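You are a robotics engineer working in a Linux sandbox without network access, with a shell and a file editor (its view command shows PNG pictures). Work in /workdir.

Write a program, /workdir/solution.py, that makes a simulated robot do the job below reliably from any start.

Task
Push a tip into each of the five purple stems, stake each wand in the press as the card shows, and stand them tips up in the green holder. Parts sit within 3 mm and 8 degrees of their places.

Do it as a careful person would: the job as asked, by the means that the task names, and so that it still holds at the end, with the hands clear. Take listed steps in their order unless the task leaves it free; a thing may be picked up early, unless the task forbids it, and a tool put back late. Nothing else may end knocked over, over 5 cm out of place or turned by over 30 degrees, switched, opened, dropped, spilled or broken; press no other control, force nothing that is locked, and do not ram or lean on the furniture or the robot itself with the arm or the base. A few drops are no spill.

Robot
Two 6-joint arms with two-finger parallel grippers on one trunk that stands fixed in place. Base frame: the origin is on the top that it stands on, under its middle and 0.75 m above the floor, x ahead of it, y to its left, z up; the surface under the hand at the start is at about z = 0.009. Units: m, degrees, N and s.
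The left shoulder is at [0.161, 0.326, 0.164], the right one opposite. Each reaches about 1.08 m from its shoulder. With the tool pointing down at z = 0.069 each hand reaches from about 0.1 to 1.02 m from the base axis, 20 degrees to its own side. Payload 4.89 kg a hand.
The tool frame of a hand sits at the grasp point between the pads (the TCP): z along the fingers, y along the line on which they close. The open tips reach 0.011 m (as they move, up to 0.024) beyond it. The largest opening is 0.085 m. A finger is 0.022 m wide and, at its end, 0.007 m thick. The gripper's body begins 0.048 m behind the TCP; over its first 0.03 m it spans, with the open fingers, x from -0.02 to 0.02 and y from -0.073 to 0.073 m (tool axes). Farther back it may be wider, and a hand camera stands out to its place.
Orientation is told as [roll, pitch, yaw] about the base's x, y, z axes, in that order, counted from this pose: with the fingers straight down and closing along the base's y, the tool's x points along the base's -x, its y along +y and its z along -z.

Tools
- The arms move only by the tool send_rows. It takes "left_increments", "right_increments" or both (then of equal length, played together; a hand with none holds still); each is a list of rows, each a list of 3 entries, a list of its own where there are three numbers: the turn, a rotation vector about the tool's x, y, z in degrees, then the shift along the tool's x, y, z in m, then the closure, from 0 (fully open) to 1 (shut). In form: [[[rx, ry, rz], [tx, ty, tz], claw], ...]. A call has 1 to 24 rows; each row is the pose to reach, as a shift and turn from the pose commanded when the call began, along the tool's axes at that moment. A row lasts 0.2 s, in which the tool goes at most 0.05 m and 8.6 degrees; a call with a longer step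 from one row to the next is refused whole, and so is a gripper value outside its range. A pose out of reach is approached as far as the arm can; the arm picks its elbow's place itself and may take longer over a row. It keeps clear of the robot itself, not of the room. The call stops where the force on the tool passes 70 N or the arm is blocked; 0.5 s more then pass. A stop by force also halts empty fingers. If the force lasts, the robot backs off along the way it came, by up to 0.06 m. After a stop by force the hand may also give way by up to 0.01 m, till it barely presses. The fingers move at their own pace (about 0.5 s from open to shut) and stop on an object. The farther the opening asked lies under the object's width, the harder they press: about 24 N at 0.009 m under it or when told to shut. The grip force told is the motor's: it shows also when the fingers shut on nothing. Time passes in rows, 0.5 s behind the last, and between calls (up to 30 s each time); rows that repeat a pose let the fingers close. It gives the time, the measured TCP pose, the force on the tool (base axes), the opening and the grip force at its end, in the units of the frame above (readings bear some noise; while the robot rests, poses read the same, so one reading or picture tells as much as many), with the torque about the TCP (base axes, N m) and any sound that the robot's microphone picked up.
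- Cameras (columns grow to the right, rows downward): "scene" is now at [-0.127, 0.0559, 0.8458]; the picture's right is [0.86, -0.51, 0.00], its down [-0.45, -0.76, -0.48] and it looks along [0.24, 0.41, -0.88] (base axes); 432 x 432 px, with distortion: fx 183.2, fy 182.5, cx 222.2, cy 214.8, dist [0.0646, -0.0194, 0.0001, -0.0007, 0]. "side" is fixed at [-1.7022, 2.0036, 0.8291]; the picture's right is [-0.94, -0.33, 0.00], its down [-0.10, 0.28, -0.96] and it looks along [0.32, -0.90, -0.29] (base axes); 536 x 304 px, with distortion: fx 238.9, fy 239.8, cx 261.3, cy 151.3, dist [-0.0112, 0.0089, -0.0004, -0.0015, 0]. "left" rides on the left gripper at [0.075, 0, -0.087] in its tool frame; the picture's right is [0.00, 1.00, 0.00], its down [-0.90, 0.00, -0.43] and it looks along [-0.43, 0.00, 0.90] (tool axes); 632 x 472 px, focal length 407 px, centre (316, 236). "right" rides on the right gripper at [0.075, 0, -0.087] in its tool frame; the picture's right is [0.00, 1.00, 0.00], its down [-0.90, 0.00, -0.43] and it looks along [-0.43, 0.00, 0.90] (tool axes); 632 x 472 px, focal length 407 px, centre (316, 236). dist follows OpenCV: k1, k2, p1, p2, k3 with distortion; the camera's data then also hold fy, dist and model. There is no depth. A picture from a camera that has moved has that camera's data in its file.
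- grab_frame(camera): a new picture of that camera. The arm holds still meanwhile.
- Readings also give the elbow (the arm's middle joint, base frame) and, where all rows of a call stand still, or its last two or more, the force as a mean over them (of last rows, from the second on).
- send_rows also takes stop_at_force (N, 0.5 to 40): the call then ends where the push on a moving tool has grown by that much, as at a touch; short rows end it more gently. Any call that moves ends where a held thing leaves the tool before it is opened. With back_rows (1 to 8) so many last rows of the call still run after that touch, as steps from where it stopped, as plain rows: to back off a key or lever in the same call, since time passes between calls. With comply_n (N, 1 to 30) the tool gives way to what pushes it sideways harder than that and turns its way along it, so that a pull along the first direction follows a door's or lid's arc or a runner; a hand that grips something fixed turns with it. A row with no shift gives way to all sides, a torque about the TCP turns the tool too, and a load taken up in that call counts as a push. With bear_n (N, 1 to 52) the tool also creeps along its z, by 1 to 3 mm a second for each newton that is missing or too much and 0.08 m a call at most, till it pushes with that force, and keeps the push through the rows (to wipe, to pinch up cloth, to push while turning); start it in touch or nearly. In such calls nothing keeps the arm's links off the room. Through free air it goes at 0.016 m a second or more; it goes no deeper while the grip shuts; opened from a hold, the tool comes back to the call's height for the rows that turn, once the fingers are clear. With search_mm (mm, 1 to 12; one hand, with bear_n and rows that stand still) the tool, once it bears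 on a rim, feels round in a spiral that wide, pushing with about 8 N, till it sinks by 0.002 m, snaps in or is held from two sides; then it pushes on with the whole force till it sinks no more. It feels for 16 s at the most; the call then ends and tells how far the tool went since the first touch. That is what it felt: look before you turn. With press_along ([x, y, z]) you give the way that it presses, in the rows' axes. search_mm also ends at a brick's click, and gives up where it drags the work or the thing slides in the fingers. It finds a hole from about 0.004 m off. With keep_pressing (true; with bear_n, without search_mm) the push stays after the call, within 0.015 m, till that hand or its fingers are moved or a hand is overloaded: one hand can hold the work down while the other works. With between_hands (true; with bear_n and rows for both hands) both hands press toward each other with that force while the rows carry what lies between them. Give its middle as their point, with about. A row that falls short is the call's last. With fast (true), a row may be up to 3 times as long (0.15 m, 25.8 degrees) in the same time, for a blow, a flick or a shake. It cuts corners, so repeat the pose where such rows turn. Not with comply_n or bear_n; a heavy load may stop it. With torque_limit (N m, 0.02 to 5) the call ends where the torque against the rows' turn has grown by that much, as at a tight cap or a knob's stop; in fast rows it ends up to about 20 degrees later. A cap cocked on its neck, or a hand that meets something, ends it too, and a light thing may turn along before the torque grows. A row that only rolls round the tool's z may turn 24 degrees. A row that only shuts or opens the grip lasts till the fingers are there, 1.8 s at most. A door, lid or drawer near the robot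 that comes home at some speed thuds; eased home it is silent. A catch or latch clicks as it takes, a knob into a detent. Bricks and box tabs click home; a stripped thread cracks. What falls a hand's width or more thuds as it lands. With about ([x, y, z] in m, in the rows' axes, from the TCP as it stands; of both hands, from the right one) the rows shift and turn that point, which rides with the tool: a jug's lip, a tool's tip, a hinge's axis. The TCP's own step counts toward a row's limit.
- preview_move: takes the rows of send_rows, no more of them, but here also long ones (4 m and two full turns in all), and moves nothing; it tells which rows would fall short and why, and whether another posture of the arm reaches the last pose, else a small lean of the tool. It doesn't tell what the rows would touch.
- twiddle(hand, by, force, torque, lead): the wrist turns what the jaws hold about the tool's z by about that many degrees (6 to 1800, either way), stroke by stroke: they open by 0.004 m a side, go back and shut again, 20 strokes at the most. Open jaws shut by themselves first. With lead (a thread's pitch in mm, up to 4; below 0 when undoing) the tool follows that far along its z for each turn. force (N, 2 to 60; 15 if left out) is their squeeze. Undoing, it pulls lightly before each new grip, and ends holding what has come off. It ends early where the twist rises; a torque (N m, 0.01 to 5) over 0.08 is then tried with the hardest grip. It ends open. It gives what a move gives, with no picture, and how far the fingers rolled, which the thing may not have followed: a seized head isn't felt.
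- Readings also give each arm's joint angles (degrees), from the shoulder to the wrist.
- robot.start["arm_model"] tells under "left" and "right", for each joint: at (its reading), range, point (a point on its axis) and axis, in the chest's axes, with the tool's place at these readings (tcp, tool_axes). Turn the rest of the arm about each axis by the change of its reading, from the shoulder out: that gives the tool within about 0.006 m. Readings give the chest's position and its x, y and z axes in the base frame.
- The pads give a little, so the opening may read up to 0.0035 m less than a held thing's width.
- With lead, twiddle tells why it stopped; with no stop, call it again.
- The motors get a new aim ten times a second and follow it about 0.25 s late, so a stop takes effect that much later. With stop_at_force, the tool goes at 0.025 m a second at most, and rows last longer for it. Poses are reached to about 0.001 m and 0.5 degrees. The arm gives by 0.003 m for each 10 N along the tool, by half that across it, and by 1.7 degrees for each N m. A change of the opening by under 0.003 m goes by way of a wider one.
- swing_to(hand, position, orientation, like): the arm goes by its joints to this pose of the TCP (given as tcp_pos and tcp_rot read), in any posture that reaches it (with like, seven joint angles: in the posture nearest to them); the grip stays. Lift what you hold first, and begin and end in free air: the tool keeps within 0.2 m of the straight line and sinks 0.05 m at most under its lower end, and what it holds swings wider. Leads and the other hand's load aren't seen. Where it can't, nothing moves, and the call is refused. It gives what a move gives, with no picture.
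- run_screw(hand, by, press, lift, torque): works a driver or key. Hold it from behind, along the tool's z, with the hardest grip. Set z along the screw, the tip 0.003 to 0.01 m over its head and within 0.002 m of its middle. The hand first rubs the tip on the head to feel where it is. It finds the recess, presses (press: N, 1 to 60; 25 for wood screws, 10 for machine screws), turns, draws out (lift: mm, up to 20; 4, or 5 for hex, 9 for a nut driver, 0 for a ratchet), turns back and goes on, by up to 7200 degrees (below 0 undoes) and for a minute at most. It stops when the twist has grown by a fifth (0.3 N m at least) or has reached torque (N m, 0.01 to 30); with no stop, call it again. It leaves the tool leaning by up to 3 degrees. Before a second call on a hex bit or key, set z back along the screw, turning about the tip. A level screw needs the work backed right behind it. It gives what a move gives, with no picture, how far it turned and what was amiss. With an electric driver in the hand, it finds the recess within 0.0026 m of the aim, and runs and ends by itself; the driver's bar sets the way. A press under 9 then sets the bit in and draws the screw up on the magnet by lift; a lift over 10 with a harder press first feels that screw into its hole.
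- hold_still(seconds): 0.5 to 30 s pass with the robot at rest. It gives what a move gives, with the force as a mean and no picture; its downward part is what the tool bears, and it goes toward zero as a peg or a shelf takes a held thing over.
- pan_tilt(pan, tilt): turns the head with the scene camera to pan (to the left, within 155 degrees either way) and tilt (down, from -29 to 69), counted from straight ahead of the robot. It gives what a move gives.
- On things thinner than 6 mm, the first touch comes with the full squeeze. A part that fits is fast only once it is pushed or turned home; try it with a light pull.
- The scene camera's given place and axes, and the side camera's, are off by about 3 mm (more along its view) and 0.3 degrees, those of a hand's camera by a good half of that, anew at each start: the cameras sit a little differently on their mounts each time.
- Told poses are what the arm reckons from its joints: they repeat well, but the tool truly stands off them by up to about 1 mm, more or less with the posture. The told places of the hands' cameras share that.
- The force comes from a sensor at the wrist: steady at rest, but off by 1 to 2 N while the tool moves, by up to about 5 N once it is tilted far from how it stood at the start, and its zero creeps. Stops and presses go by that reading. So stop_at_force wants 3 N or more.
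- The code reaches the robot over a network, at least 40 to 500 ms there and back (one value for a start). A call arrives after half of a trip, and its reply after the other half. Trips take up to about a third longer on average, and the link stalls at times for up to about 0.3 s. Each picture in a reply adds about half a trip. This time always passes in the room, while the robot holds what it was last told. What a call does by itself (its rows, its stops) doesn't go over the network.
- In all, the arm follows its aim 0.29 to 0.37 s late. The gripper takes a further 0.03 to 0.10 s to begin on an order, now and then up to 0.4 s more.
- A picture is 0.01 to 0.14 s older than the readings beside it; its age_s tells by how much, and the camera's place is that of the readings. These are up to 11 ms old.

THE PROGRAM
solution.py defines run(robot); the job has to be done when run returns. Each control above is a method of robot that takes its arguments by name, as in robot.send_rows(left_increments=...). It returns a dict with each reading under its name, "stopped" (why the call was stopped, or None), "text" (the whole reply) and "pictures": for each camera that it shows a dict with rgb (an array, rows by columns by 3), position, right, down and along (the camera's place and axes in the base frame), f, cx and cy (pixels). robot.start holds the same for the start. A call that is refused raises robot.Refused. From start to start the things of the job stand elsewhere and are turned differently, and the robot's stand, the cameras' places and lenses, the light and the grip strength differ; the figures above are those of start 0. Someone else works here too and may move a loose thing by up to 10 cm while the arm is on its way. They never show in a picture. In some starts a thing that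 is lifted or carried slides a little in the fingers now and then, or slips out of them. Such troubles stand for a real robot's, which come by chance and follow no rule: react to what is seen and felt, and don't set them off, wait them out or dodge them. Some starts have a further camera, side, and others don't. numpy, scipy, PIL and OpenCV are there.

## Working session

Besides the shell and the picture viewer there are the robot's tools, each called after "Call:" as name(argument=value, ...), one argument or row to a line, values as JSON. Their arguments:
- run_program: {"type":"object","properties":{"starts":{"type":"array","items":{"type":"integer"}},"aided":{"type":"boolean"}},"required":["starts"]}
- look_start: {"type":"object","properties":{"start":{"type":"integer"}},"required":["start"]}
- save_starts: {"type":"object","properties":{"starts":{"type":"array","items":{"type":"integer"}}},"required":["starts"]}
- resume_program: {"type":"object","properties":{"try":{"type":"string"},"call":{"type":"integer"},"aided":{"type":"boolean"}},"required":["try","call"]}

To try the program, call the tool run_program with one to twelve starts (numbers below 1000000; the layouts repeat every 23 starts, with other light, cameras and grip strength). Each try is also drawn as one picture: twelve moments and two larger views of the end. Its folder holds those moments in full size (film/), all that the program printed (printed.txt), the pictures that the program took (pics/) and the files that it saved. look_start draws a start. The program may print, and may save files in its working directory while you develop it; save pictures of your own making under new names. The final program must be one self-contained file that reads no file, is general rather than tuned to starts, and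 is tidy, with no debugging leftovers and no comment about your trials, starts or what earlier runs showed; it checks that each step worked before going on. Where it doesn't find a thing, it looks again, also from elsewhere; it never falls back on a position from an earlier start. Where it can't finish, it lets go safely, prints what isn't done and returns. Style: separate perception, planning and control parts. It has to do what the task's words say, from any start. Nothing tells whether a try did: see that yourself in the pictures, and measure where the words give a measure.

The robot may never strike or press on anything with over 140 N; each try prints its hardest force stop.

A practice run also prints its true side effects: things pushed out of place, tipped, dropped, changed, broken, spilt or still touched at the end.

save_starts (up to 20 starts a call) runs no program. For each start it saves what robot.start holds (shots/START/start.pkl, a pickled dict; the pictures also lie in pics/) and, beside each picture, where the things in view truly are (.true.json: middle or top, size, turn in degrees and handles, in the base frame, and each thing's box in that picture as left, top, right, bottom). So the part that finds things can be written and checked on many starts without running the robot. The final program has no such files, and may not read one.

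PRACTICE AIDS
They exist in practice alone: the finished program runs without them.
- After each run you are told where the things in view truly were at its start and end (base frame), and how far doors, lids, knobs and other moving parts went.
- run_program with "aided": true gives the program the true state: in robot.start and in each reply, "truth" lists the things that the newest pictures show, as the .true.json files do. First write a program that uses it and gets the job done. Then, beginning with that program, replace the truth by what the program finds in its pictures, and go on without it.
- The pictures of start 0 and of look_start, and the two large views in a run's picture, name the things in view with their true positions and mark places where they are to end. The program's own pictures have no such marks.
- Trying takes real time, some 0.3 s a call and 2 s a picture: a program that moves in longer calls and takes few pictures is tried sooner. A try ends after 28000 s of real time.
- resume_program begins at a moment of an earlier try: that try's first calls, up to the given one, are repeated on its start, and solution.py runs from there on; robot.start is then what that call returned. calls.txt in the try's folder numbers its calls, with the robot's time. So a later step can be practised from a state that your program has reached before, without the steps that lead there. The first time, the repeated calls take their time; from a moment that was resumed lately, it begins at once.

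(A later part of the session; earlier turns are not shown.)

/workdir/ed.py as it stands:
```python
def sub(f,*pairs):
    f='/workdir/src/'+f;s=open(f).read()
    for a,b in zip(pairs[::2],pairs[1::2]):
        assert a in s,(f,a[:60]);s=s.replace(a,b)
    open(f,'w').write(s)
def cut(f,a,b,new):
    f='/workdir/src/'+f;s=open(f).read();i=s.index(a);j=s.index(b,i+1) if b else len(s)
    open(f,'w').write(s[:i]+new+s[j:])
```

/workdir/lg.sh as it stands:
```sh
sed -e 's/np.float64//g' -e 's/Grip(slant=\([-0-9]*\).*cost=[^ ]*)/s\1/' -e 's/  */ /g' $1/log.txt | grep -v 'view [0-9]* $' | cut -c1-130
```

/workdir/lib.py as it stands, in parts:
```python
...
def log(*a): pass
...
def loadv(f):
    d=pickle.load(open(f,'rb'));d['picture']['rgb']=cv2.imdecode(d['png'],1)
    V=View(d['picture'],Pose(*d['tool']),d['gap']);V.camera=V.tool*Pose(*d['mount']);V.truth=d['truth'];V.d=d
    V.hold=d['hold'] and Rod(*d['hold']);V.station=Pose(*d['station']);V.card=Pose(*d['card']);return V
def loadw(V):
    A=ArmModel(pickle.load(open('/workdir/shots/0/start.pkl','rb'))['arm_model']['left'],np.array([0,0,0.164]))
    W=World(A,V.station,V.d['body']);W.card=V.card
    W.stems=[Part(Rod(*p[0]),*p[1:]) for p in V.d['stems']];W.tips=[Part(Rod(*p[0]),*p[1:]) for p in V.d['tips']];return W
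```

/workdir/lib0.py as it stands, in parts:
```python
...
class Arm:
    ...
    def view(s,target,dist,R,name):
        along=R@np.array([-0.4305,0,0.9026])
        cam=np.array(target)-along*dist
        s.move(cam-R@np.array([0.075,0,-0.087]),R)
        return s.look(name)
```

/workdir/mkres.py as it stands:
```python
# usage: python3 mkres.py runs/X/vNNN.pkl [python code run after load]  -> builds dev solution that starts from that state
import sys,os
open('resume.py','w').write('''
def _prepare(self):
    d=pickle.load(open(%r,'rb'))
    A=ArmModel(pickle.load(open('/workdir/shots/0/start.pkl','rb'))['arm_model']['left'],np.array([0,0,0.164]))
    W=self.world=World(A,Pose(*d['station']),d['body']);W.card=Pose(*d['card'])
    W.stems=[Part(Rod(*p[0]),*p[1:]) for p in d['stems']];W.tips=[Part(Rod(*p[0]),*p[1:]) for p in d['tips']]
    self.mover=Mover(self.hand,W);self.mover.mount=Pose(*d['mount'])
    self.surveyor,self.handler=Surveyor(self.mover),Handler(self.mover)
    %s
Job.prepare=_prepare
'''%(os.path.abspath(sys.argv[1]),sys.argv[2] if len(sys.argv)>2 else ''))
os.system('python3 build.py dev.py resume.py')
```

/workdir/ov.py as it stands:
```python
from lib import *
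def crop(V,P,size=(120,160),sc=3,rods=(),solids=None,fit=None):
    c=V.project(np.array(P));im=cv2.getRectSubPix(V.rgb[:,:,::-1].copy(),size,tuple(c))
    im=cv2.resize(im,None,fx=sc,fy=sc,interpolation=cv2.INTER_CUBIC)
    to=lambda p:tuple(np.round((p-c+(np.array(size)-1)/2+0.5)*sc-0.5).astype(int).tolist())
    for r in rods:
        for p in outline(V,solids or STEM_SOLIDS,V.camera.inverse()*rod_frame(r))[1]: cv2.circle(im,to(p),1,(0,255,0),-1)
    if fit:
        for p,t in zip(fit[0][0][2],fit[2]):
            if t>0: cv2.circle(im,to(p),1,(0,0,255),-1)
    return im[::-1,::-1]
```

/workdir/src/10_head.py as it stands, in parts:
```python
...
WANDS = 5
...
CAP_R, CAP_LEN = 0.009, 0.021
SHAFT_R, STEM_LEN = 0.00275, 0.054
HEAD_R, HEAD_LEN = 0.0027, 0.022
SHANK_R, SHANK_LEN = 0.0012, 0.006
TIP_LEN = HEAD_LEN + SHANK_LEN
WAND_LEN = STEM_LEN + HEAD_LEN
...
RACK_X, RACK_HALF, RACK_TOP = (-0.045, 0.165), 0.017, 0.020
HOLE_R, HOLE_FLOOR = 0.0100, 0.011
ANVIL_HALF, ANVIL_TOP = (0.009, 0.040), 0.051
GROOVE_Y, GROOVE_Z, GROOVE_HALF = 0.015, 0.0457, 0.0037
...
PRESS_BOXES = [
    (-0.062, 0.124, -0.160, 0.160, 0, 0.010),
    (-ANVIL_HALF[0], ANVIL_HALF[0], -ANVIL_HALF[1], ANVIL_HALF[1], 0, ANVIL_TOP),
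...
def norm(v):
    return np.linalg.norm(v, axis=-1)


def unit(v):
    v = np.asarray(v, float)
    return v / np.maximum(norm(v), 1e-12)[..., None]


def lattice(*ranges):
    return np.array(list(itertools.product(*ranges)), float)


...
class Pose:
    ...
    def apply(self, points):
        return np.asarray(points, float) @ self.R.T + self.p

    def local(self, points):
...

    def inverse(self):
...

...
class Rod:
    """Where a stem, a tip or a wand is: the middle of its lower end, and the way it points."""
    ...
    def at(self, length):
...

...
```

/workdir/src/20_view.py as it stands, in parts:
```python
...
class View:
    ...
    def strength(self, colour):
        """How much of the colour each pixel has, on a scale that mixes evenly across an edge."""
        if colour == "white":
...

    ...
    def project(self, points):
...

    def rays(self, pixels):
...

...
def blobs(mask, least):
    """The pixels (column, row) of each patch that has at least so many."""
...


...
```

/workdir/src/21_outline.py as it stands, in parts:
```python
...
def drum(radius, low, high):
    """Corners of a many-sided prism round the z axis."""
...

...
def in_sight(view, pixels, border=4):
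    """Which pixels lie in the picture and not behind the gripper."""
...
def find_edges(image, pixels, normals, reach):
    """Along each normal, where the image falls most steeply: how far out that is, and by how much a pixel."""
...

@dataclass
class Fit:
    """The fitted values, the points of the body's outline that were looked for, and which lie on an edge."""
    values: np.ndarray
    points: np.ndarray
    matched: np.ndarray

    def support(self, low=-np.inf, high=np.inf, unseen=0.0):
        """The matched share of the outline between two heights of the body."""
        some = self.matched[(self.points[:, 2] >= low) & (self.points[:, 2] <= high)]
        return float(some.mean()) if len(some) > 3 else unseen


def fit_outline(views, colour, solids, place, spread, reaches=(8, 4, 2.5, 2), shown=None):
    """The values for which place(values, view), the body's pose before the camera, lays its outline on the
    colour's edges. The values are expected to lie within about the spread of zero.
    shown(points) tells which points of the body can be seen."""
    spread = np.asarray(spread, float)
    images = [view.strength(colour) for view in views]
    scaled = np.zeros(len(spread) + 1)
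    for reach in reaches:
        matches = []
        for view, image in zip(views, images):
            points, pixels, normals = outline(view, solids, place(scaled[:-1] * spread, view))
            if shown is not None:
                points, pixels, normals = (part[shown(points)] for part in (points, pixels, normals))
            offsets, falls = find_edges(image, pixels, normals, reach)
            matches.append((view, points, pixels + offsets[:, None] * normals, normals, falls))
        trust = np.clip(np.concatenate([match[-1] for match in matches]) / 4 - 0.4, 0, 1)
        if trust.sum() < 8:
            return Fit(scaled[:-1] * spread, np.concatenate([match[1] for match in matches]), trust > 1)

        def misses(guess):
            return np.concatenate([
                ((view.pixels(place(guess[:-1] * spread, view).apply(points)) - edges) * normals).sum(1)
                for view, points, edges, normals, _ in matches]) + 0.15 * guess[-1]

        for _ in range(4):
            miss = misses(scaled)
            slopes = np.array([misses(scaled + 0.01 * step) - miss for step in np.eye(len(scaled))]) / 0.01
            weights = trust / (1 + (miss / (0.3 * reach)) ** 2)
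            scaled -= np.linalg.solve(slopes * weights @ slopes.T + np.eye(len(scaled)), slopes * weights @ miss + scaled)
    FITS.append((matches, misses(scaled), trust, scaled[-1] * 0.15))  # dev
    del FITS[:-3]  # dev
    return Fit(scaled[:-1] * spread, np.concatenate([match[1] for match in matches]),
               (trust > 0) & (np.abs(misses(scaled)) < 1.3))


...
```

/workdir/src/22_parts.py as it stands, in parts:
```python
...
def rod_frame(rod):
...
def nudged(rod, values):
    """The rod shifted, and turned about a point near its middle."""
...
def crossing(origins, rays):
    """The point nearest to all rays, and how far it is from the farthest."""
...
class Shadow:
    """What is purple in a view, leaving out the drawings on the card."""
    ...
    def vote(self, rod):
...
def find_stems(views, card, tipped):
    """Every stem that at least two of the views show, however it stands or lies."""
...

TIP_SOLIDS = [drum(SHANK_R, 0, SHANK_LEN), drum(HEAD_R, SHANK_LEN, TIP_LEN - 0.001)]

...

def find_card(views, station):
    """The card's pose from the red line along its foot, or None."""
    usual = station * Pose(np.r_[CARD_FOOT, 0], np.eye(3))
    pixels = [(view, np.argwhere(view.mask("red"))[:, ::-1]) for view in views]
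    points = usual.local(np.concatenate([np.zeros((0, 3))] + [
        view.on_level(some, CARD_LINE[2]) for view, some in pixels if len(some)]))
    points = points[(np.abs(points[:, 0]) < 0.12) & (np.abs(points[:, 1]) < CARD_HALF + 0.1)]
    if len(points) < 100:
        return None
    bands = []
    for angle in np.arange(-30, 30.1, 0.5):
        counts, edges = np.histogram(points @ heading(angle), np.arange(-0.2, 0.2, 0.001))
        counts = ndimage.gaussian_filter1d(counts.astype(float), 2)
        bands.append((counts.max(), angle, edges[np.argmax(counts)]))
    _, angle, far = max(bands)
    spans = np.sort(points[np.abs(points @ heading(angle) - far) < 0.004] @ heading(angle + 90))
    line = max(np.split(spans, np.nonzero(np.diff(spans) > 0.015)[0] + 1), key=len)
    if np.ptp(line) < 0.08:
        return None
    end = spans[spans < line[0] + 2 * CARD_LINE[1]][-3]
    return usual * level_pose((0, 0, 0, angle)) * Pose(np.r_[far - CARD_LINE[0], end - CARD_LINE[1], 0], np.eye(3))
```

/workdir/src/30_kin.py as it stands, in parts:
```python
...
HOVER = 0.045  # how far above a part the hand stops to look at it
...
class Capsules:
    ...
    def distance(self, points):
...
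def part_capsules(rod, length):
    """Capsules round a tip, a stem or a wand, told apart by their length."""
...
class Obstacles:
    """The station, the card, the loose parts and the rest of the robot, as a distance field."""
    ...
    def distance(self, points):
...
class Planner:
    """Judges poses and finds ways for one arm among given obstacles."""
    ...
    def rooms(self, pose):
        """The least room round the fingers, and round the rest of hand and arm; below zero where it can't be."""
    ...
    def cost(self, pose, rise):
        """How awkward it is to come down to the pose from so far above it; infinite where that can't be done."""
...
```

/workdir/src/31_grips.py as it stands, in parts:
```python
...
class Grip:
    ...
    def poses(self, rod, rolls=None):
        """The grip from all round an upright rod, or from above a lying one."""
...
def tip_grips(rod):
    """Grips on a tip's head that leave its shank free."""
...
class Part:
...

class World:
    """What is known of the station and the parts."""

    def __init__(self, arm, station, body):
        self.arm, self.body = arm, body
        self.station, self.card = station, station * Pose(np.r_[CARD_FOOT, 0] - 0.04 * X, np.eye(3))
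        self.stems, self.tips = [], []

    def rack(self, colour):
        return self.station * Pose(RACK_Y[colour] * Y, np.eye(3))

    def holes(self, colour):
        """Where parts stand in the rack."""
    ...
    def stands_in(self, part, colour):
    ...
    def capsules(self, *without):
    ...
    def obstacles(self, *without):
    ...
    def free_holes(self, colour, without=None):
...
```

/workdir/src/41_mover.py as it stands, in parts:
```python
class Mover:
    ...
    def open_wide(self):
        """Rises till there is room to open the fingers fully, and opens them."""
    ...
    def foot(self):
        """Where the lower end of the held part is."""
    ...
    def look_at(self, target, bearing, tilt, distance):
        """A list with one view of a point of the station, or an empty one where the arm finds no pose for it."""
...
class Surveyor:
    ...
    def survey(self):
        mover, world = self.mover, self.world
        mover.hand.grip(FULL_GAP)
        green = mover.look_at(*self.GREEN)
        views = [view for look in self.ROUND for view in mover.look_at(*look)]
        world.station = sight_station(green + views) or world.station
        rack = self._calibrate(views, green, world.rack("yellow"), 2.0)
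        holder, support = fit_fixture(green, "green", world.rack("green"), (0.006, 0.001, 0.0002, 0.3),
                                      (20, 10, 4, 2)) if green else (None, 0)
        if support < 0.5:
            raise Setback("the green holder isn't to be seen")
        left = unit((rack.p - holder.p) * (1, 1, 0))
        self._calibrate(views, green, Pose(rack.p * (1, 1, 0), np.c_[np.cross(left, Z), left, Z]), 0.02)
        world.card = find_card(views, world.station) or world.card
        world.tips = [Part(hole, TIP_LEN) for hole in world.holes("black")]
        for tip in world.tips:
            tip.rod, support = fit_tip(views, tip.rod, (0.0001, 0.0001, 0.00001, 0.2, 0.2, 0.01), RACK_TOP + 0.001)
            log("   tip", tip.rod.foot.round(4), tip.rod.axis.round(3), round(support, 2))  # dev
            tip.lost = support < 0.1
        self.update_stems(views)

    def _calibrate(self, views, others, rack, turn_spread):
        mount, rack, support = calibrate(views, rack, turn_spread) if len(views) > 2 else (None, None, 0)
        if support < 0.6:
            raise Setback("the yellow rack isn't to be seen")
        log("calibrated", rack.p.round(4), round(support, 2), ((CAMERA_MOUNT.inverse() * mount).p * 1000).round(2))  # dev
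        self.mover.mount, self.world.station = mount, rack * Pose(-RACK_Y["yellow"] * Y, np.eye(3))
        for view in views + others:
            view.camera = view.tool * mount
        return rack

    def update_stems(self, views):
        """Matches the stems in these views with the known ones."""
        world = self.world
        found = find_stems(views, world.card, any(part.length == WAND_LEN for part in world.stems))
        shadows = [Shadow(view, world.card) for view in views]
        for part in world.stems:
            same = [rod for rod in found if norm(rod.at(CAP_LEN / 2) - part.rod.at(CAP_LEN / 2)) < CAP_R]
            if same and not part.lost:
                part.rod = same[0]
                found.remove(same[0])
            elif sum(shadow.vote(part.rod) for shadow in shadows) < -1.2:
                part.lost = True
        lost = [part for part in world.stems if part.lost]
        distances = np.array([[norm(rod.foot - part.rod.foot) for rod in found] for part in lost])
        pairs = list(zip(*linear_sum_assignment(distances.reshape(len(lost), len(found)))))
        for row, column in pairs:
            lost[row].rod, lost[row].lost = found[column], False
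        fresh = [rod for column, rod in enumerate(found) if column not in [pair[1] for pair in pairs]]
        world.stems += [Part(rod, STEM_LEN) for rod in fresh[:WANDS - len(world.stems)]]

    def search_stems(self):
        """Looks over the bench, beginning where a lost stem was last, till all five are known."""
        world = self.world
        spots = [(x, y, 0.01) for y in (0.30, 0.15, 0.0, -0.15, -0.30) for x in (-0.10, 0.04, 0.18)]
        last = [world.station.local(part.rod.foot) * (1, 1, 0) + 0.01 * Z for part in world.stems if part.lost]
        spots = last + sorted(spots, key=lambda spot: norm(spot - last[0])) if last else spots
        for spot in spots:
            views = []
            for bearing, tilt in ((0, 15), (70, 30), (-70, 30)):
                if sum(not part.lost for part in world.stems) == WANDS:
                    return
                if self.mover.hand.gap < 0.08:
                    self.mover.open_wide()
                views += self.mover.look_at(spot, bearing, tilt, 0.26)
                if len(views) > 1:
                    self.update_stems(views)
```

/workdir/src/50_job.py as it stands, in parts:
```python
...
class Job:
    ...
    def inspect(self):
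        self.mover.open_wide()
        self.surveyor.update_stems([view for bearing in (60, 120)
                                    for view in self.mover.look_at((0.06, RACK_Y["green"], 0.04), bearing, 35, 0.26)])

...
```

View /workdir/v/a.png

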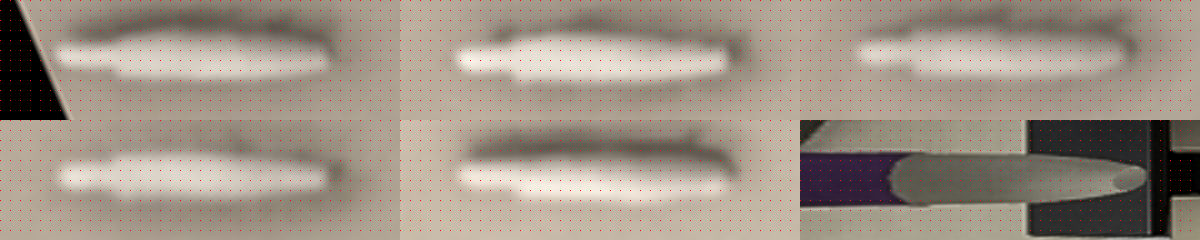

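```bash
cd /workdir && python3 - <<'E'
from ed import *
cut('22_parts.py','TIP_SOLIDS =','def find_card(','''TIP_PROFILE = [(0.0021, SHANK_LEN), (0.0026, 0.011), (HEAD_R, 0.015), (0.0023, 0.021), (0.0012, TIP_LEN - 0.0004)]
TIP_SOLIDS = [drum(SHANK_R, 0.0002, SHANK_LEN), np.concatenate([drum(radius, z, z) for radius, z in TIP_PROFILE])]


def fit_tip(views, rod, spread, floor=-1.0, reaches=(4, 2.5, 2)):
    fit = fit_outline(views, "white", TIP_SOLIDS,
                      lambda values, view: view.camera.inverse() * rod_frame(nudged(rod, values)),
                      spread, reaches, lambda points: rod_frame(rod).apply(points)[:, 2] > floor)
    return nudged(rod, fit.values), fit


def streaks(view):
    """For each small bright streak, the rays to its two ends."""
    white = view.strength("white")
    above = cv2.morphologyEx(white, cv2.MORPH_TOPHAT, cv2.getStructuringElement(cv2.MORPH_ELLIPSE, (15, 15)))
    peak = cv2.dilate(above, np.ones((7, 7)))
    found = []
    for patch in blobs((above > 0.1 * white + 4) & (above > 0.45 * peak), 25):
        spreads, ways = np.linalg.eigh(np.cov(patch.T))
        along = (patch - patch.mean(0)) @ ways[:, 1]
        if spreads[1] > 4 * spreads[0] > 2 and np.ptp(along) < 80:
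            found.append(view.rays(patch.mean(0) + np.outer([along.min(), along.max()], ways[:, 1])))
    return found


def guess_tips(views):
    """Rods where two views agree on a bright streak of a tip's length."""
    sights = [(view.camera.p, streaks(view)) for view in views]
    for (first, some), (second, others) in itertools.combinations(sights, 2):
        for one, other, order in itertools.product(some, others, (1, -1)):
            if abs(unit(np.cross(one.sum(0), other.sum(0))) @ (first - second)) > 0.002:
                continue
            ends, misses = zip(*(crossing(np.array([first, second]), np.array(rays)) for rays in zip(one, other[::order])))
            middle, axis = np.mean(ends, axis=0), unit(ends[1] - ends[0])
            if max(misses) < 0.002 and 0.019 < norm(ends[1] - ends[0]) < 0.032 and -0.002 < middle[2] < 0.09:
                yield Rod(middle - TIP_LEN / 2 * axis, axis)


def find_tips(views, known):
    """Every loose tip that at least two of the views show, away from the known capsules."""
    tips = []
    for guess in guess_tips(views):
        taken = Capsules(known + [capsule for tip in tips for capsule in part_capsules(tip, TIP_LEN)])
        if taken.distance(guess.at([TIP_LEN / 2]))[0] < 0.001:
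            continue
        fits = [fit_tip(views, fit_tip(views, rod, (0.002,) * 3 + (8,) * 3)[0], (0.001,) * 3 + (4,) * 3)
                for rod in (guess, Rod(guess.at(TIP_LEN), -guess.axis))]
        rod, fit = max(fits, key=lambda pair: pair[1].closeness())
        log("   tip?", rod.at(0.014).round(4), rod.axis.round(2), [(round(f.support(), 2), round(f.closeness(), 2)) for _, f in fits])  # dev
        if fit.support() > 0.7 and fit.support(high=SHANK_LEN - 0.001) > 0.5:
            tips.append(rod)
    return tips


''')
cut('21_outline.py','@dataclass\nclass Fit','def fit_outline','''@dataclass
class Fit:
    """The fitted values, the points of the body's outline that were looked for, and by how many pixels
    each misses an edge."""
    values: np.ndarray
    points: np.ndarray
    misses: np.ndarray

    def support(self, low=-np.inf, high=np.inf, unseen=0.0):
        """The share of the outline between two heights of the body that lies on an edge."""
        some = self.misses[(self.points[:, 2] >= low) & (self.points[:, 2] <= high)]
        return float(np.mean(some < 1.3)) if len(some) > 3 else unseen

    def closeness(self):
        return float(np.exp(-(self.misses / 0.6) ** 2).sum() / max(len(self.misses), 1))


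''')
sub('21_outline.py','''np.concatenate([match[1] for match in matches]), trust > 1)''','''np.concatenate([match[1] for match in matches]), trust + np.inf)''',
'(trust > 0) & (np.abs(misses(scaled)) < 1.3))','np.where(trust > 0, np.abs(misses(scaled)), np.inf))')
sub('41_mover.py','''tip.rod, support = fit_tip(''','''tip.rod, fit = fit_tip(''','tip.rod.axis.round(3), round(support, 2))','tip.rod.axis.round(3), round(fit.support(), 2))','tip.lost = support < 0.1','tip.lost = fit.support() < 0.15')
E
cat > a.py <<'E'
import lib
from ov import *
lib.log=print
vs=[loadv(f) for f in sorted(glob.glob('runs/026_start10/v*.pkl'))];W=loadw(vs[0]);W.tips=[Part(h,TIP_LEN) for h in W.holes('black')[1:]]
for ks in ((5,6),(6,7),(5,6,7),(0,1,2,3,4)):
    t0=time.time();print(ks,len(find_tips([vs[k] for k in ks],W.capsules())),time.time()-t0)
for h in W.holes('black'):
    r,f=fit_tip(vs[:5],h,(0.0003,0.0003,0.0001,1,1,0.01),RACK_TOP+0.001);print((r.at(0.018)-h.at(0.018))*1000,r.lean,f.support())
vs=[loadv('runs/017_start0/v%03d.pkl'%n) for n in range(316,349,2) if n not in (336,338)]
lib.log=lambda *a: print(*a) if max(a[-1])[0]>0.55 else None
for k in range(0,len(vs)-2,3): print(k,len(find_tips(vs[k:k+3],loadw(vs[k]).capsules())))
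E
python3 a.py
```

```text
   tip? [0.1902 0.9082 0.0025] [0.91 0.4  0.08] [(0.98, 0.47), (0.98, 0.49)]
(5, 6) 1 0.34750866889953613
(6, 7) 0 0.07798218727111816
   tip? [0.1902 0.9083 0.0031] [0.91 0.41 0.05] [(0.97, 0.5), (0.98, 0.54)]
(5, 6, 7) 1 0.44123148918151855
   tip? [0.2262 0.6595 0.0494] [ 0.01 -0.88  0.48] [(0.54, 0.32), (0.49, 0.25)]
   tip? [0.235  0.6582 0.0633] [-0.08  0.99  0.1 ] [(0.41, 0.25), (0.53, 0.36)]
   tip? [0.246  0.6717 0.0733] [ 0.25 -0.69 -0.68] [(0.39, 0.23), (0.38, 0.21)]
   tip? [0.19   0.9085 0.0033] [0.92 0.39 0.08] [(0.97, 0.53), (0.95, 0.46)]
   tip? [0.2861 0.6641 0.0835] [ 0.75 -0.4  -0.53] [(0.22, 0.15), (0.21, 0.14)]
   tip? [0.1901 0.9085 0.0032] [0.91 0.38 0.13] [(0.96, 0.53), (0.95, 0.45)]
   tip? [0.2446 0.6922 0.0521] [-0.03  1.    0.03] [(0.6, 0.28), (0.62, 0.3)]
   tip? [0.2643 0.6692 0.0662] [-0.1  -0.56 -0.82] [(0.45, 0.25), (0.45, 0.27)]
   tip? [0.3611 0.6633 0.0077] [-0.22  0.52  0.83] [(0.32, 0.17), (0.47, 0.26)]
   tip? [0.2379 0.8184 0.0176] [ 0.83 -0.32 -0.45] [(0.2, 0.09), (0.2, 0.09)]
   tip? [0.2732 0.8222 0.024 ] [-0.98  0.05  0.21] [(0.33, 0.17), (0.21, 0.12)]
   tip? [0.3288 0.8452 0.0777] [-0.86 -0.09  0.5 ] [(0.23, 0.11), (0.2, 0.1)]
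   tip? [0.2431 0.6572 0.0682] [ 0.07  1.   -0.04] [(0.58, 0.35), (0.6, 0.38)]
   tip? [0.2239 0.6754 0.0539] [ 0.04 -0.02 -1.  ] [(0.52, 0.29), (0.5, 0.3)]
   tip? [0.2133 0.6544 0.0477] [0.44 0.74 0.51] [(0.42, 0.19), (0.42, 0.24)]
(0, 1, 2, 3, 4) 2 9.28412127494812
[ 0.  0. -0.] 0.0 0.0
[-0.0877  0.124   0.007 ] 0.775837146270673 0.7721518987341772
[-0.1127  0.0887 -0.    ] 0.5032246829105738 0.7831325301204819
[-0.0208  0.1476 -0.005 ] 0.487537103980631 0.8690476190476191
[ 0.094   0.0931 -0.0066] 0.32186839362954744 0.9101123595505618
   tip? [0.1649 0.6512 0.0086] [ 1.   -0.   -0.01] [(0.69, 0.49), (0.73, 0.51)]
   tip? [0.2036 0.6021 0.0888] [-0.26  0.73  0.64] [(0.57, 0.32), (0.59, 0.26)]
   tip? [0.204  0.601  0.0879] [ 0.34 -0.45 -0.83] [(0.59, 0.34), (0.54, 0.25)]
   tip? [0.1649 0.6512 0.0086] [ 1.   -0.   -0.01] [(0.69, 0.49), (0.74, 0.52)]
   tip? [0.1649 0.6512 0.0086] [ 1.   -0.   -0.01] [(0.69, 0.49), (0.73, 0.51)]
0 0
3 0
   tip? [0.2683 0.7554 0.0723] [ 0.01  0.   -1.  ] [(0.79, 0.46), (0.75, 0.47)]
6 1
   tip? [0.2821 0.4838 0.0751] [ 0.41 -0.45  0.8 ] [(0.54, 0.28), (0.6, 0.34)]
   tip? [0.2799 0.5923 0.0841] [0.82 0.46 0.34] [(0.65, 0.33), (0.62, 0.36)]
   tip? [0.2942 0.6003 0.0068] [-0.24 -0.12 -0.96] [(0.63, 0.34), (0.66, 0.37)]
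   tip? [0.2375 0.6059 0.0581] [ 0.53 -0.12  0.84] [(0.71, 0.44), (0.64, 0.42)]
   tip? [0.1683 0.6641 0.0168] [ 0.6  -0.03  0.8 ] [(0.65, 0.33), (0.7, 0.32)]
9 0
   tip? [0.394  0.7554 0.0722] [-0. -0.  1.] [(0.65, 0.45), (0.74, 0.47)]
   tip? [0.2399 0.6139 0.0149] [0.06 0.23 0.97] [(0.59, 0.34), (0.32, 0.22)]
12 0
```

```bash
cd /workdir && python3 - <<'E'
from ed import *
cut('22_parts.py','def find_tips(','def find_card(','''def bright_width(views, rod, lengths):
    """How wide the bright streak along the rod is at these lengths."""
    widths = []
    for view in views:
        points = rod.at(np.asarray(lengths))
        pixels = view.project(points)
        metre = 1000 * (view.project(points + 0.001 * unit(np.cross(rod.axis, points - view.camera.p))) - pixels)
        edges = [find_edges(view.strength("white"), pixels + side * 0.0016 * metre, side * unit(metre), 3)[0] for side in (1, -1)]
        widths += list((0.0032 + sum(edges) / norm(metre))[in_sight(view, pixels)])
    return np.median(widths) if widths else np.inf


def shank_first(views, rod):
    """The rod or its reverse, whichever has the thinner end at its foot."""
    rods = (rod, Rod(rod.at(TIP_LEN), -rod.axis))
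    log("   ends", [round(1000 * bright_width(views, rod, np.linspace(0.003, 0.005, 5)), 2) for rod in rods])  # dev
    return min(rods, key=lambda rod: bright_width(views, rod, np.linspace(0.003, 0.005, 5)))


def find_tips(views, known):
    """Every loose tip that at least two of the views show, away from the known capsules."""
    tips, taken = [], list(known)
    for guess in guess_tips(views):
        if Capsules(taken).distance(guess.at([TIP_LEN / 2]))[0] < 0.001:
            continue
        rod, fit = fit_tip(views, guess, (0.002,) * 3 + (8,) * 3)
        if fit.support() > 0.7:
            rod, fit = fit_tip(views, shank_first(views, rod), (0.001,) * 3 + (4,) * 3)
            log("   tip?", rod.at(0.014).round(4), rod.axis.round(2), round(fit.support(), 2))  # dev
            taken += part_capsules(rod, TIP_LEN)
            tips += [rod] if fit.support() > 0.8 else []
    return tips


''')
sub('21_outline.py','''
    def closeness(self):
        return float(np.exp(-(self.misses / 0.6) ** 2).sum() / max(len(self.misses), 1))
''','')
sub('22_parts.py','@ (first - second)) > 0.002:','@ (first - second)) > 0.003:','if max(misses) < 0.002 and','if max(misses) < 0.003 and')
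E
cat > a.py <<'E'
import lib
from ov import *
lib.log=print
vs=[loadv(f) for f in sorted(glob.glob('runs/026_start10/v*.pkl'))];W=loadw(vs[0]);W.tips=[Part(h,TIP_LEN) for h in W.holes('black')[1:]]
for ks in ((5,6),(6,7),(5,7),(0,2),(2,3),(5,6,7)):
    t0=time.time();print(ks,len(find_tips([vs[k] for k in ks],W.capsules())),round(time.time()-t0,1))
for V in vs: print([ (np.round(V.project(V.camera.p+s)-V.project(np.array((0.191,0.909,0.003))))).tolist() for s in streaks(V) if norm(V.project(V.camera.p+s.sum(0))-V.project(np.array((0.191,0.909,0.003))))<15],end='')
E
python3 a.py
```

```text
   ends [np.float64(2.94), np.float64(2.47)]
   tip? [0.1902 0.9082 0.0026] [0.91 0.4  0.09] 0.98
(5, 6) 1 0.4
   ends [np.float64(2.82), np.float64(2.56)]
   tip? [0.1902 0.9083 0.0031] [0.91 0.41 0.05] 0.98
(6, 7) 1 0.4
   ends [np.float64(3.12), np.float64(2.45)]
   tip? [0.1902 0.908  0.0035] [0.91 0.4  0.05] 0.95
(5, 7) 1 0.4
   ends [np.float64(2.34), np.float64(2.92)]
   tip? [0.19   0.9086 0.002 ] [0.92 0.4  0.06] 1.0
(0, 2) 1 0.7
   ends [np.float64(3.0), np.float64(2.57)]
   tip? [0.1904 0.9087 0.0038] [0.91 0.39 0.11] 0.98
(2, 3) 1 0.5
   ends [np.float64(3.02), np.float64(2.54)]
   tip? [0.1903 0.9083 0.0031] [0.91 0.4  0.06] 0.99
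(5, 6, 7) 1 0.7
[[[-6.0, -23.0], [6.0, 19.0]]][][[[19.0, -4.0], [-22.0, 4.0]]][[[-5.0, -4.0], [8.0, 12.0]]][[[5.0, -17.0], [-22.0, -0.0]]][[[-7.0, -13.0], [9.0, 17.0]]][[[14.0, -12.0], [-14.0, 14.0]]][[[19.0, -1.0], [-10.0, 2.0]]]
```

```bash
cd /workdir && python3 - <<'E'
from ed import *
sub('22_parts.py','''            tips += [rod] if fit.support() > 0.8 else []
''','''            tips += [settled_tip(views, rod)] if fit.support() > 0.8 else []
''','def find_tips(','''def settled_tip(views, rod):
    """The tip laid flat, if it lies on the bench, the press's plate or a rack."""
    middle, axis = rod.at(TIP_LEN / 2), unit(rod.axis * (1, 1, 0))
    for level in HEAD_R + np.array([0, PLATE_TOP, RACK_TOP]):
        if abs(rod.axis[2]) < 0.17 and abs(middle[2] - level) < 0.002:
            flat = Rod(np.r_[middle[:2], level] - TIP_LEN / 2 * axis, axis)
            return fit_tip(views, flat, (0.001, 0.001, 0, 0, 0, 3))[0]
    return rod


def find_tips(''')
sub('10_head.py','ANVIL_HALF, ANVIL_TOP = (0.009, 0.040), 0.051','PLATE_TOP, ANVIL_HALF, ANVIL_TOP = 0.010, (0.009, 0.040), 0.051','-0.160, 0.160, 0, 0.010)','-0.160, 0.160, 0, PLATE_TOP)')
cut('41_mover.py','        world.tips = [Part(hole','    def _calibrate','''        world.tips = [Part(hole, TIP_LEN) for hole in world.holes("black")]
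        self.update(views)

''')
cut('41_mover.py','    def update_stems(',None,'''    def update(self, views):
        """Matches the stems and tips in these views with the known ones."""
        self._update_stems(views)
        self._update_tips(views)

    def _update_stems(self, views):
        world = self.world
        found = find_stems(views, world.card, any(part.length == WAND_LEN for part in world.stems))
        shadows = [Shadow(view, world.card) for view in views]
        for part in world.stems:
            same = [rod for rod in found if norm(rod.at(CAP_LEN / 2) - part.rod.at(CAP_LEN / 2)) < CAP_R]
            if same and not part.lost:
                part.rod = same[0]
                found.remove(same[0])
            elif sum(shadow.vote(part.rod) for shadow in shadows) < -1.2:
                part.lost = True
        world.stems += [Part(rod, STEM_LEN) for rod in reclaim(world.stems, found)[:WANDS - len(world.stems)]]

    def _update_tips(self, views):
        world = self.world

        def support(hole, unseen):
            return fit_tip(views, hole, (0.0003,) * 3 + (0.5,) * 3, RACK_TOP + 0.001)[1].support(unseen=unseen)

        for tip in world.tips:
            tip.lost |= world.stands_in(tip, "black") and support(tip.rod, 1) < 0.15
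        if any(tip.lost for tip in world.tips):
            reclaim(world.tips, [hole for hole in world.free_holes("black") if support(hole, 0) > 0.6])
        if any(tip.lost for tip in world.tips):
            fixtures = Obstacles(world.station, world.card, world.body)
            reclaim(world.tips, [rod for rod in find_tips(views, world.body + world.capsules())
                                 if fixtures.distance(rod.at([0.018, TIP_LEN])).min() > 0.0005])

    def search(self):
        """Looks over the bench, beginning where a lost part was last, till all parts are known."""
        world = self.world
        spots = list(lattice((-0.10, 0.04, 0.18), (0.37, 0.23, 0.07, -0.09, -0.25, -0.39), [0.01]))
        last = [world.station.local(part.rod.foot) * (1, 1, 0) + 0.01 * Z for part in world.stems + world.tips if part.lost]
        first = last[0] if last else world.station.local(world.rack("yellow").p)
        for spot in last + sorted(spots, key=lambda spot: norm(spot - first)):
            views = []
            for bearing, tilt in ((0, 15), (70, 30), (-70, 30)):
                if world.all_known():
                    return
                if self.mover.hand.gap < 0.08:
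                    self.mover.open_wide()
                views += self.mover.look_at(spot, bearing, tilt, 0.24)
                if len(views) > 1:
                    self.update(views)


''')
sub('31_grips.py','class World:','''def reclaim(parts, rods):
    """Puts the lost ones of the parts at the nearest of the rods. Gives the rods that are left over."""
    lost = [part for part in parts if part.lost]
    distances = np.reshape([norm(rod.foot - part.rod.foot) for part in lost for rod in rods], (len(lost), len(rods)))
    rows, columns = linear_sum_assignment(distances)
    for row, column in zip(rows, columns):
        lost[row].rod, lost[row].lost = rods[column], False
    return [rod for column, rod in enumerate(rods) if column not in columns]


class World:''','''    def rack(self, colour):''','''    def all_known(self):
        return len(self.stems) == WANDS and not any(part.lost for part in self.stems + self.tips)

    def rack(self, colour):''')
sub('50_job.py','search_stems','search','update_stems([view for bearing in (60, 120)\n      ','update([view for bearing in (60, 120)\n')
E
python3 mkres.py runs/020_start10/v105.pkl "W.tips[1].lost=False;self.surveyor.search();[self.attempt(p,self.fit_tip) for p in sorted(W.stems,key=lambda p:p.rod.foot[0])[:2]];raise Setback('end')"
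```

```text
1929 lines
```

Call:
resume_program(
  try="020_start10",
  call=97,
  aided=true,
)

```text
start 10: the program ran to its end; ended at 330 s after 43 calls; force stops 0; side effects: none; picture: runs/027_start10/film.png
truly, at the start (base frame, m): purple stem middle [0.433, 0.762, 0.009], turned 2.0 degrees; purple stem middle [0.291, 0.834, 0.027], turned 124.0 degrees; purple stem middle [0.212, 0.918, 0.027], turned 142.0 degrees; purple stem middle [0.286, 0.729, 0.027], turned -132.0 degrees; doe foot tip middle [0.268, 0.875, 0.028], turned 90.0 degrees; doe foot tip middle [0.31, 0.875, 0.028], turned 90.0 degrees; doe foot tip middle [0.352, 0.875, 0.028], turned 90.0 degrees; doe foot tip middle [0.394, 0.875, 0.028], turned 90.0 degrees; staking card middle [0.578, 0.734, 0.12], turned -92.0 degrees; light switch rocker middle [0.686, 0.814, 0.443], turned to 7.0 degrees (shut -7.0, open 7.0); batch press air lever middle [0.486, 0.32, 0.044], turned to 0.0 degrees (shut 90.0, open 0.0); second light switch rocker middle [0.686, 0.787, 0.443], turned to 7.0 degrees (shut -7.0, open 7.0)
truly, at the end (base frame, m): purple stem middle [0.394, 0.805, 0.038], turned 61.0 degrees; purple stem middle [0.226, 0.806, 0.038], turned 138.0 degrees; purple stem middle [0.268, 0.805, 0.038], turned 127.0 degrees; purple stem middle [0.352, 0.805, 0.038], turned -132.0 degrees; purple stem middle [0.31, 0.805, 0.038], turned -113.0 degrees; doe foot tip middle [0.19, 0.824, 0.003], turned -73.0 degrees; doe foot tip middle [0.151, 0.829, 0.003], turned -50.0 degrees; doe foot tip middle [0.268, 0.805, 0.073], turned 104.0 degrees; staking card middle [0.578, 0.734, 0.12], turned -92.0 degrees; sample set leaflet middle [0.249, 0.708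, -0.207], turned -90.0 degrees
truly, parts that move: light switch rocker turns from -7 (shut) to 7 (open) degrees: 7 at the start, 7 to 7 on the way, 7 at the end; batch press air lever turns from 90 (shut) to 0 (open) degrees: 0 at the start, 0 to 0 on the way, 0 at the end; second light switch rocker turns from -7 (shut) to 7 (open) degrees: 7 at the start, 7 to 7 on the way, 7 at the end
Setback: the tip didn't snap home.
Stopping: end.
Not done: of five stems, 4 lack a tip, 5 aren't staked and 5 don't stand in the green holder.
```

```bash
cd /workdir && d=$(ls -d runs/* | tail -1); echo $d; ./lg.sh $d | grep -v 'stem?' | head -60
```

```text
runs/027_start10
 240.9 ends [(3.52), (2.43)]
 240.9 tip? [0.1903 0.8226 0.0026] [0.95 0.31 0.09] 1.0
 240.9 pick [0.268 0.875 0.014] [ 0. -0. 1.] Grip(slant=0, along=0.015, beyond=(0.0), width=0.0054, opening=0.018, cost=0.0, rolls
 254.1 gap 0.0057 [-0.33 -0.33 0.46] 39.2
 259.4 view 14 TRUE held off [-0.6 0.5 -0.2] tilt 0/0
 259.4 refit [-0.17 -0.21 0. ] [0.77 1. 1. ] 26
 262.4 line [ 0.1 -0.15 -0.57]
 262.4 view 16 TRUE held off [ 0.1 0.5 -0.1] tilt 0/0
 265.9 push False [ 0.14 -0.42 1.97] [-0.1 0.3 0.1] 
 269.4 home False [ 0.1 0.15 -5.63] [-0.1 0.4 0. ] 
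 269.4 PRINT Setback: the tip didn't snap home.
 296.1 ends [(2.5), (2.88)]
 296.1 tip? [0.151 0.8294 0.0025] [-0.78 -0.63 -0.03] 0.91
 296.1 pick [0.31 0.875 0.014] [ 0. -0. 1.] Grip(slant=0, along=0.015, beyond=(0.0), width=0.0054, opening=0.018, cost=0.0, rolls=
 310.0 gap 0.0057 [0.3 0.29 0.46] 39.3
 315.3 view 37 TRUE held off [0.4 1. 0.3] tilt 0/0
 315.3 refit [-0.78 0.29 0. ] [1. 1. 1.] 42
 318.3 line [ 0.13 -0.15 -0.47]
 318.3 view 39 TRUE held off [-0.1 0.9 0.7] tilt 0/0
 321.9 push False [-0.03 0.55 3.17] [0.1 0.3 2. ] 
 325.4 home True [-0.33 0.25 -0.13] [0.3 0.4 2. ] heard: snap
 329.5 PRINT Stopping: end.
 329.5 PRINT Not done: of five stems, 4 lack a tip, 5 aren't staked and 5 don't stand in the green holder.
```

```bash
cd /workdir && sed -i 's/cost=\[^ \]\*)/rolls=([^)]*))/' lg.sh && cat > a.py <<'E'
from ov import *
vs=[loadv('runs/027_start10/v%03d.pkl'%n) for n in (14,16,39)]
for V in vs[:2]:
    W=loadw(V);print([(p.rod.foot,p.length) for p in W.stems if p.rod.foot[0]<0.24],[(t['name'][:3],t['centre']) for t in V.truth if t['centre'][0]<0.24])
cv2.imwrite('v/a.png',np.hstack([V.rgb[::-1,::-1,::-1][:400,116:516] for V in vs]))
W=loadw(vs[0]);tip=W.tips[0];print(tip.rod)
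for g in tip_grips(tip.rod):
    P=Planner(W.arm,W.obstacles(tip),g.opening);tg=Rod(np.array([0.226,0.805,0.059]),Z)
    print(g.slant,[tuple(np.round(np.array(P.rooms(p))*1000,1).tolist()) for p in g.poses(tip.rod,[0])],min(P.cost(p,HOVER) for p in g.poses(tg)))
E
python3 a.py; head -12 runs/027_start10/trace.txt
```

```text
[(array([0.2245, 0.7981, 0.0103]), 0.054)] [('pur', [0.226, 0.806, 0.038]), ('doe', [0.19, 0.824, 0.003]), ('doe', [0.228, 0.814, 0.091])]
[(array([0.2243, 0.7979, 0.0103]), 0.054)] [('pur', [0.226, 0.806, 0.038]), ('doe', [0.19, 0.824, 0.003]), ('doe', [0.228, 0.814, 0.078])]
Rod(foot=array([0.1774, 0.8188, 0.0027]), axis=array([0.9582, 0.2861, 0.    ]))
85 [(-2.5, 1.0)] 0.0
-85 [(-2.5, 1.0)] inf
75 [(-9.8, -9.8)] 0.0
-75 [(-9.8, -9.8)] 0.45132818861050983
65 [(-9.5, -9.5)] 0.0
-65 [(-9.5, -9.5)] 0.0
55 [(-9.1, -9.1)] 0.0
-55 [(-9.1, -9.1)] 0.0
45 [(-14.6, -14.6)] 0.0
-45 [(-14.6, -14.6)] 0.0
1 229.9 8 [226.3 875.  123.4] [0.1, 0.0, 104.9] [-0.2, 0.2, -0.5] 0.0049 0.0 
2 231.8 1 [226.3 874.9 123.4] [0.1, 0.0, 104.9] [-0.2, 0.3, -0.4] 0.0851 0.0 
3 236.2 16 [230.5 874.2 142.4] [-0.1, 10.4, 180.0] [-0.1, 0.5, -1.2] 0.0851 0.0 
5 240.9 15 [239.6 910.5 137.1] [-0.1, -4.5, -109.8] [-0.6, -0.2, 0.3] 0.0851 0.2 
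7 245.0 1 [239.6 910.5 137.1] [-0.1, -4.5, -109.8] [-0.3, -0.1, 0.3] 0.0179 0.0 
8 247.7 8 [267.8 874.6  98.4] [0.0, 0.3, -119.6] [-0.4, 0.5, 0.2] 0.0179 0.2 
9 249.3 2 [268.  874.3  83.2] [0.0, 0.3, -119.6] [-0.2, 0.2, 0.3] 0.0179 0.0 
10 251.8 7 [267.7 874.4  53.6] [0.0, 0.3, -119.6] [-0.3, 0.3, 0.3] 0.0179 0.0 
11 254.1 4 [267.7 874.4  53.7] [0.0, 0.3, -119.6] [-0.4, 0.2, 0.3] 0.0057 39.2 
12 256.5 6 [267.8 874.2  83.5] [0.0, 0.3, -119.6] [-0.3, 0.3, -0.6] 0.0057 39.5 
13 259.4 9 [228.5 813.2 117.1] [-0.1, 0.0, -119.7] [0.0, 0.8, -0.3] 0.0057 39.6 
15 262.4 6 [227.6 813.  104. ] [0.1, 0.5, -119.7] [-0.1, 0.3, 0.1] 0.0057 39.2 
```

View /workdir/v/a.png

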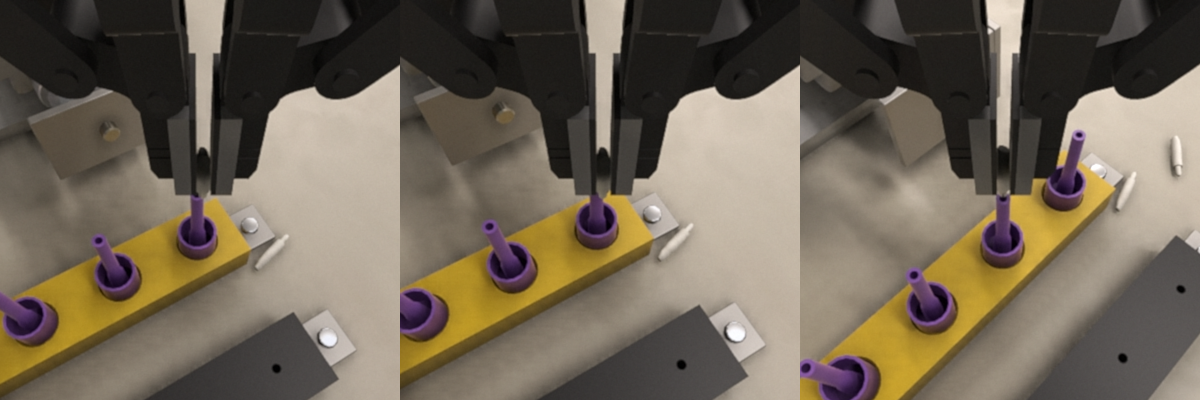

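```bash
cd /workdir && ls && wc -l src/*
```

```text
a.py
build.py
dev.py
ed.py
exp_ctl.py
geo.py
lg.sh
lib.py
lib0.py
mkres.py
modes.txt
mont.py
ov.py
p1.txt
p2.txt
pics
resume.py
runs
shots
solution.py
src
start0
sv.py
t_plan.py
t_self.py
t_self2.py
v
views.pkl
w2.pkl
x.py
x_survey.py
  200 src/10_head.py
   94 src/20_view.py
  178 src/21_outline.py
  254 src/22_parts.py
  330 src/30_kin.py
  244 src/31_grips.py
   90 src/40_hand.py
  169 src/41_mover.py
  177 src/42_skills.py
  139 src/50_job.py
 1875 total
```

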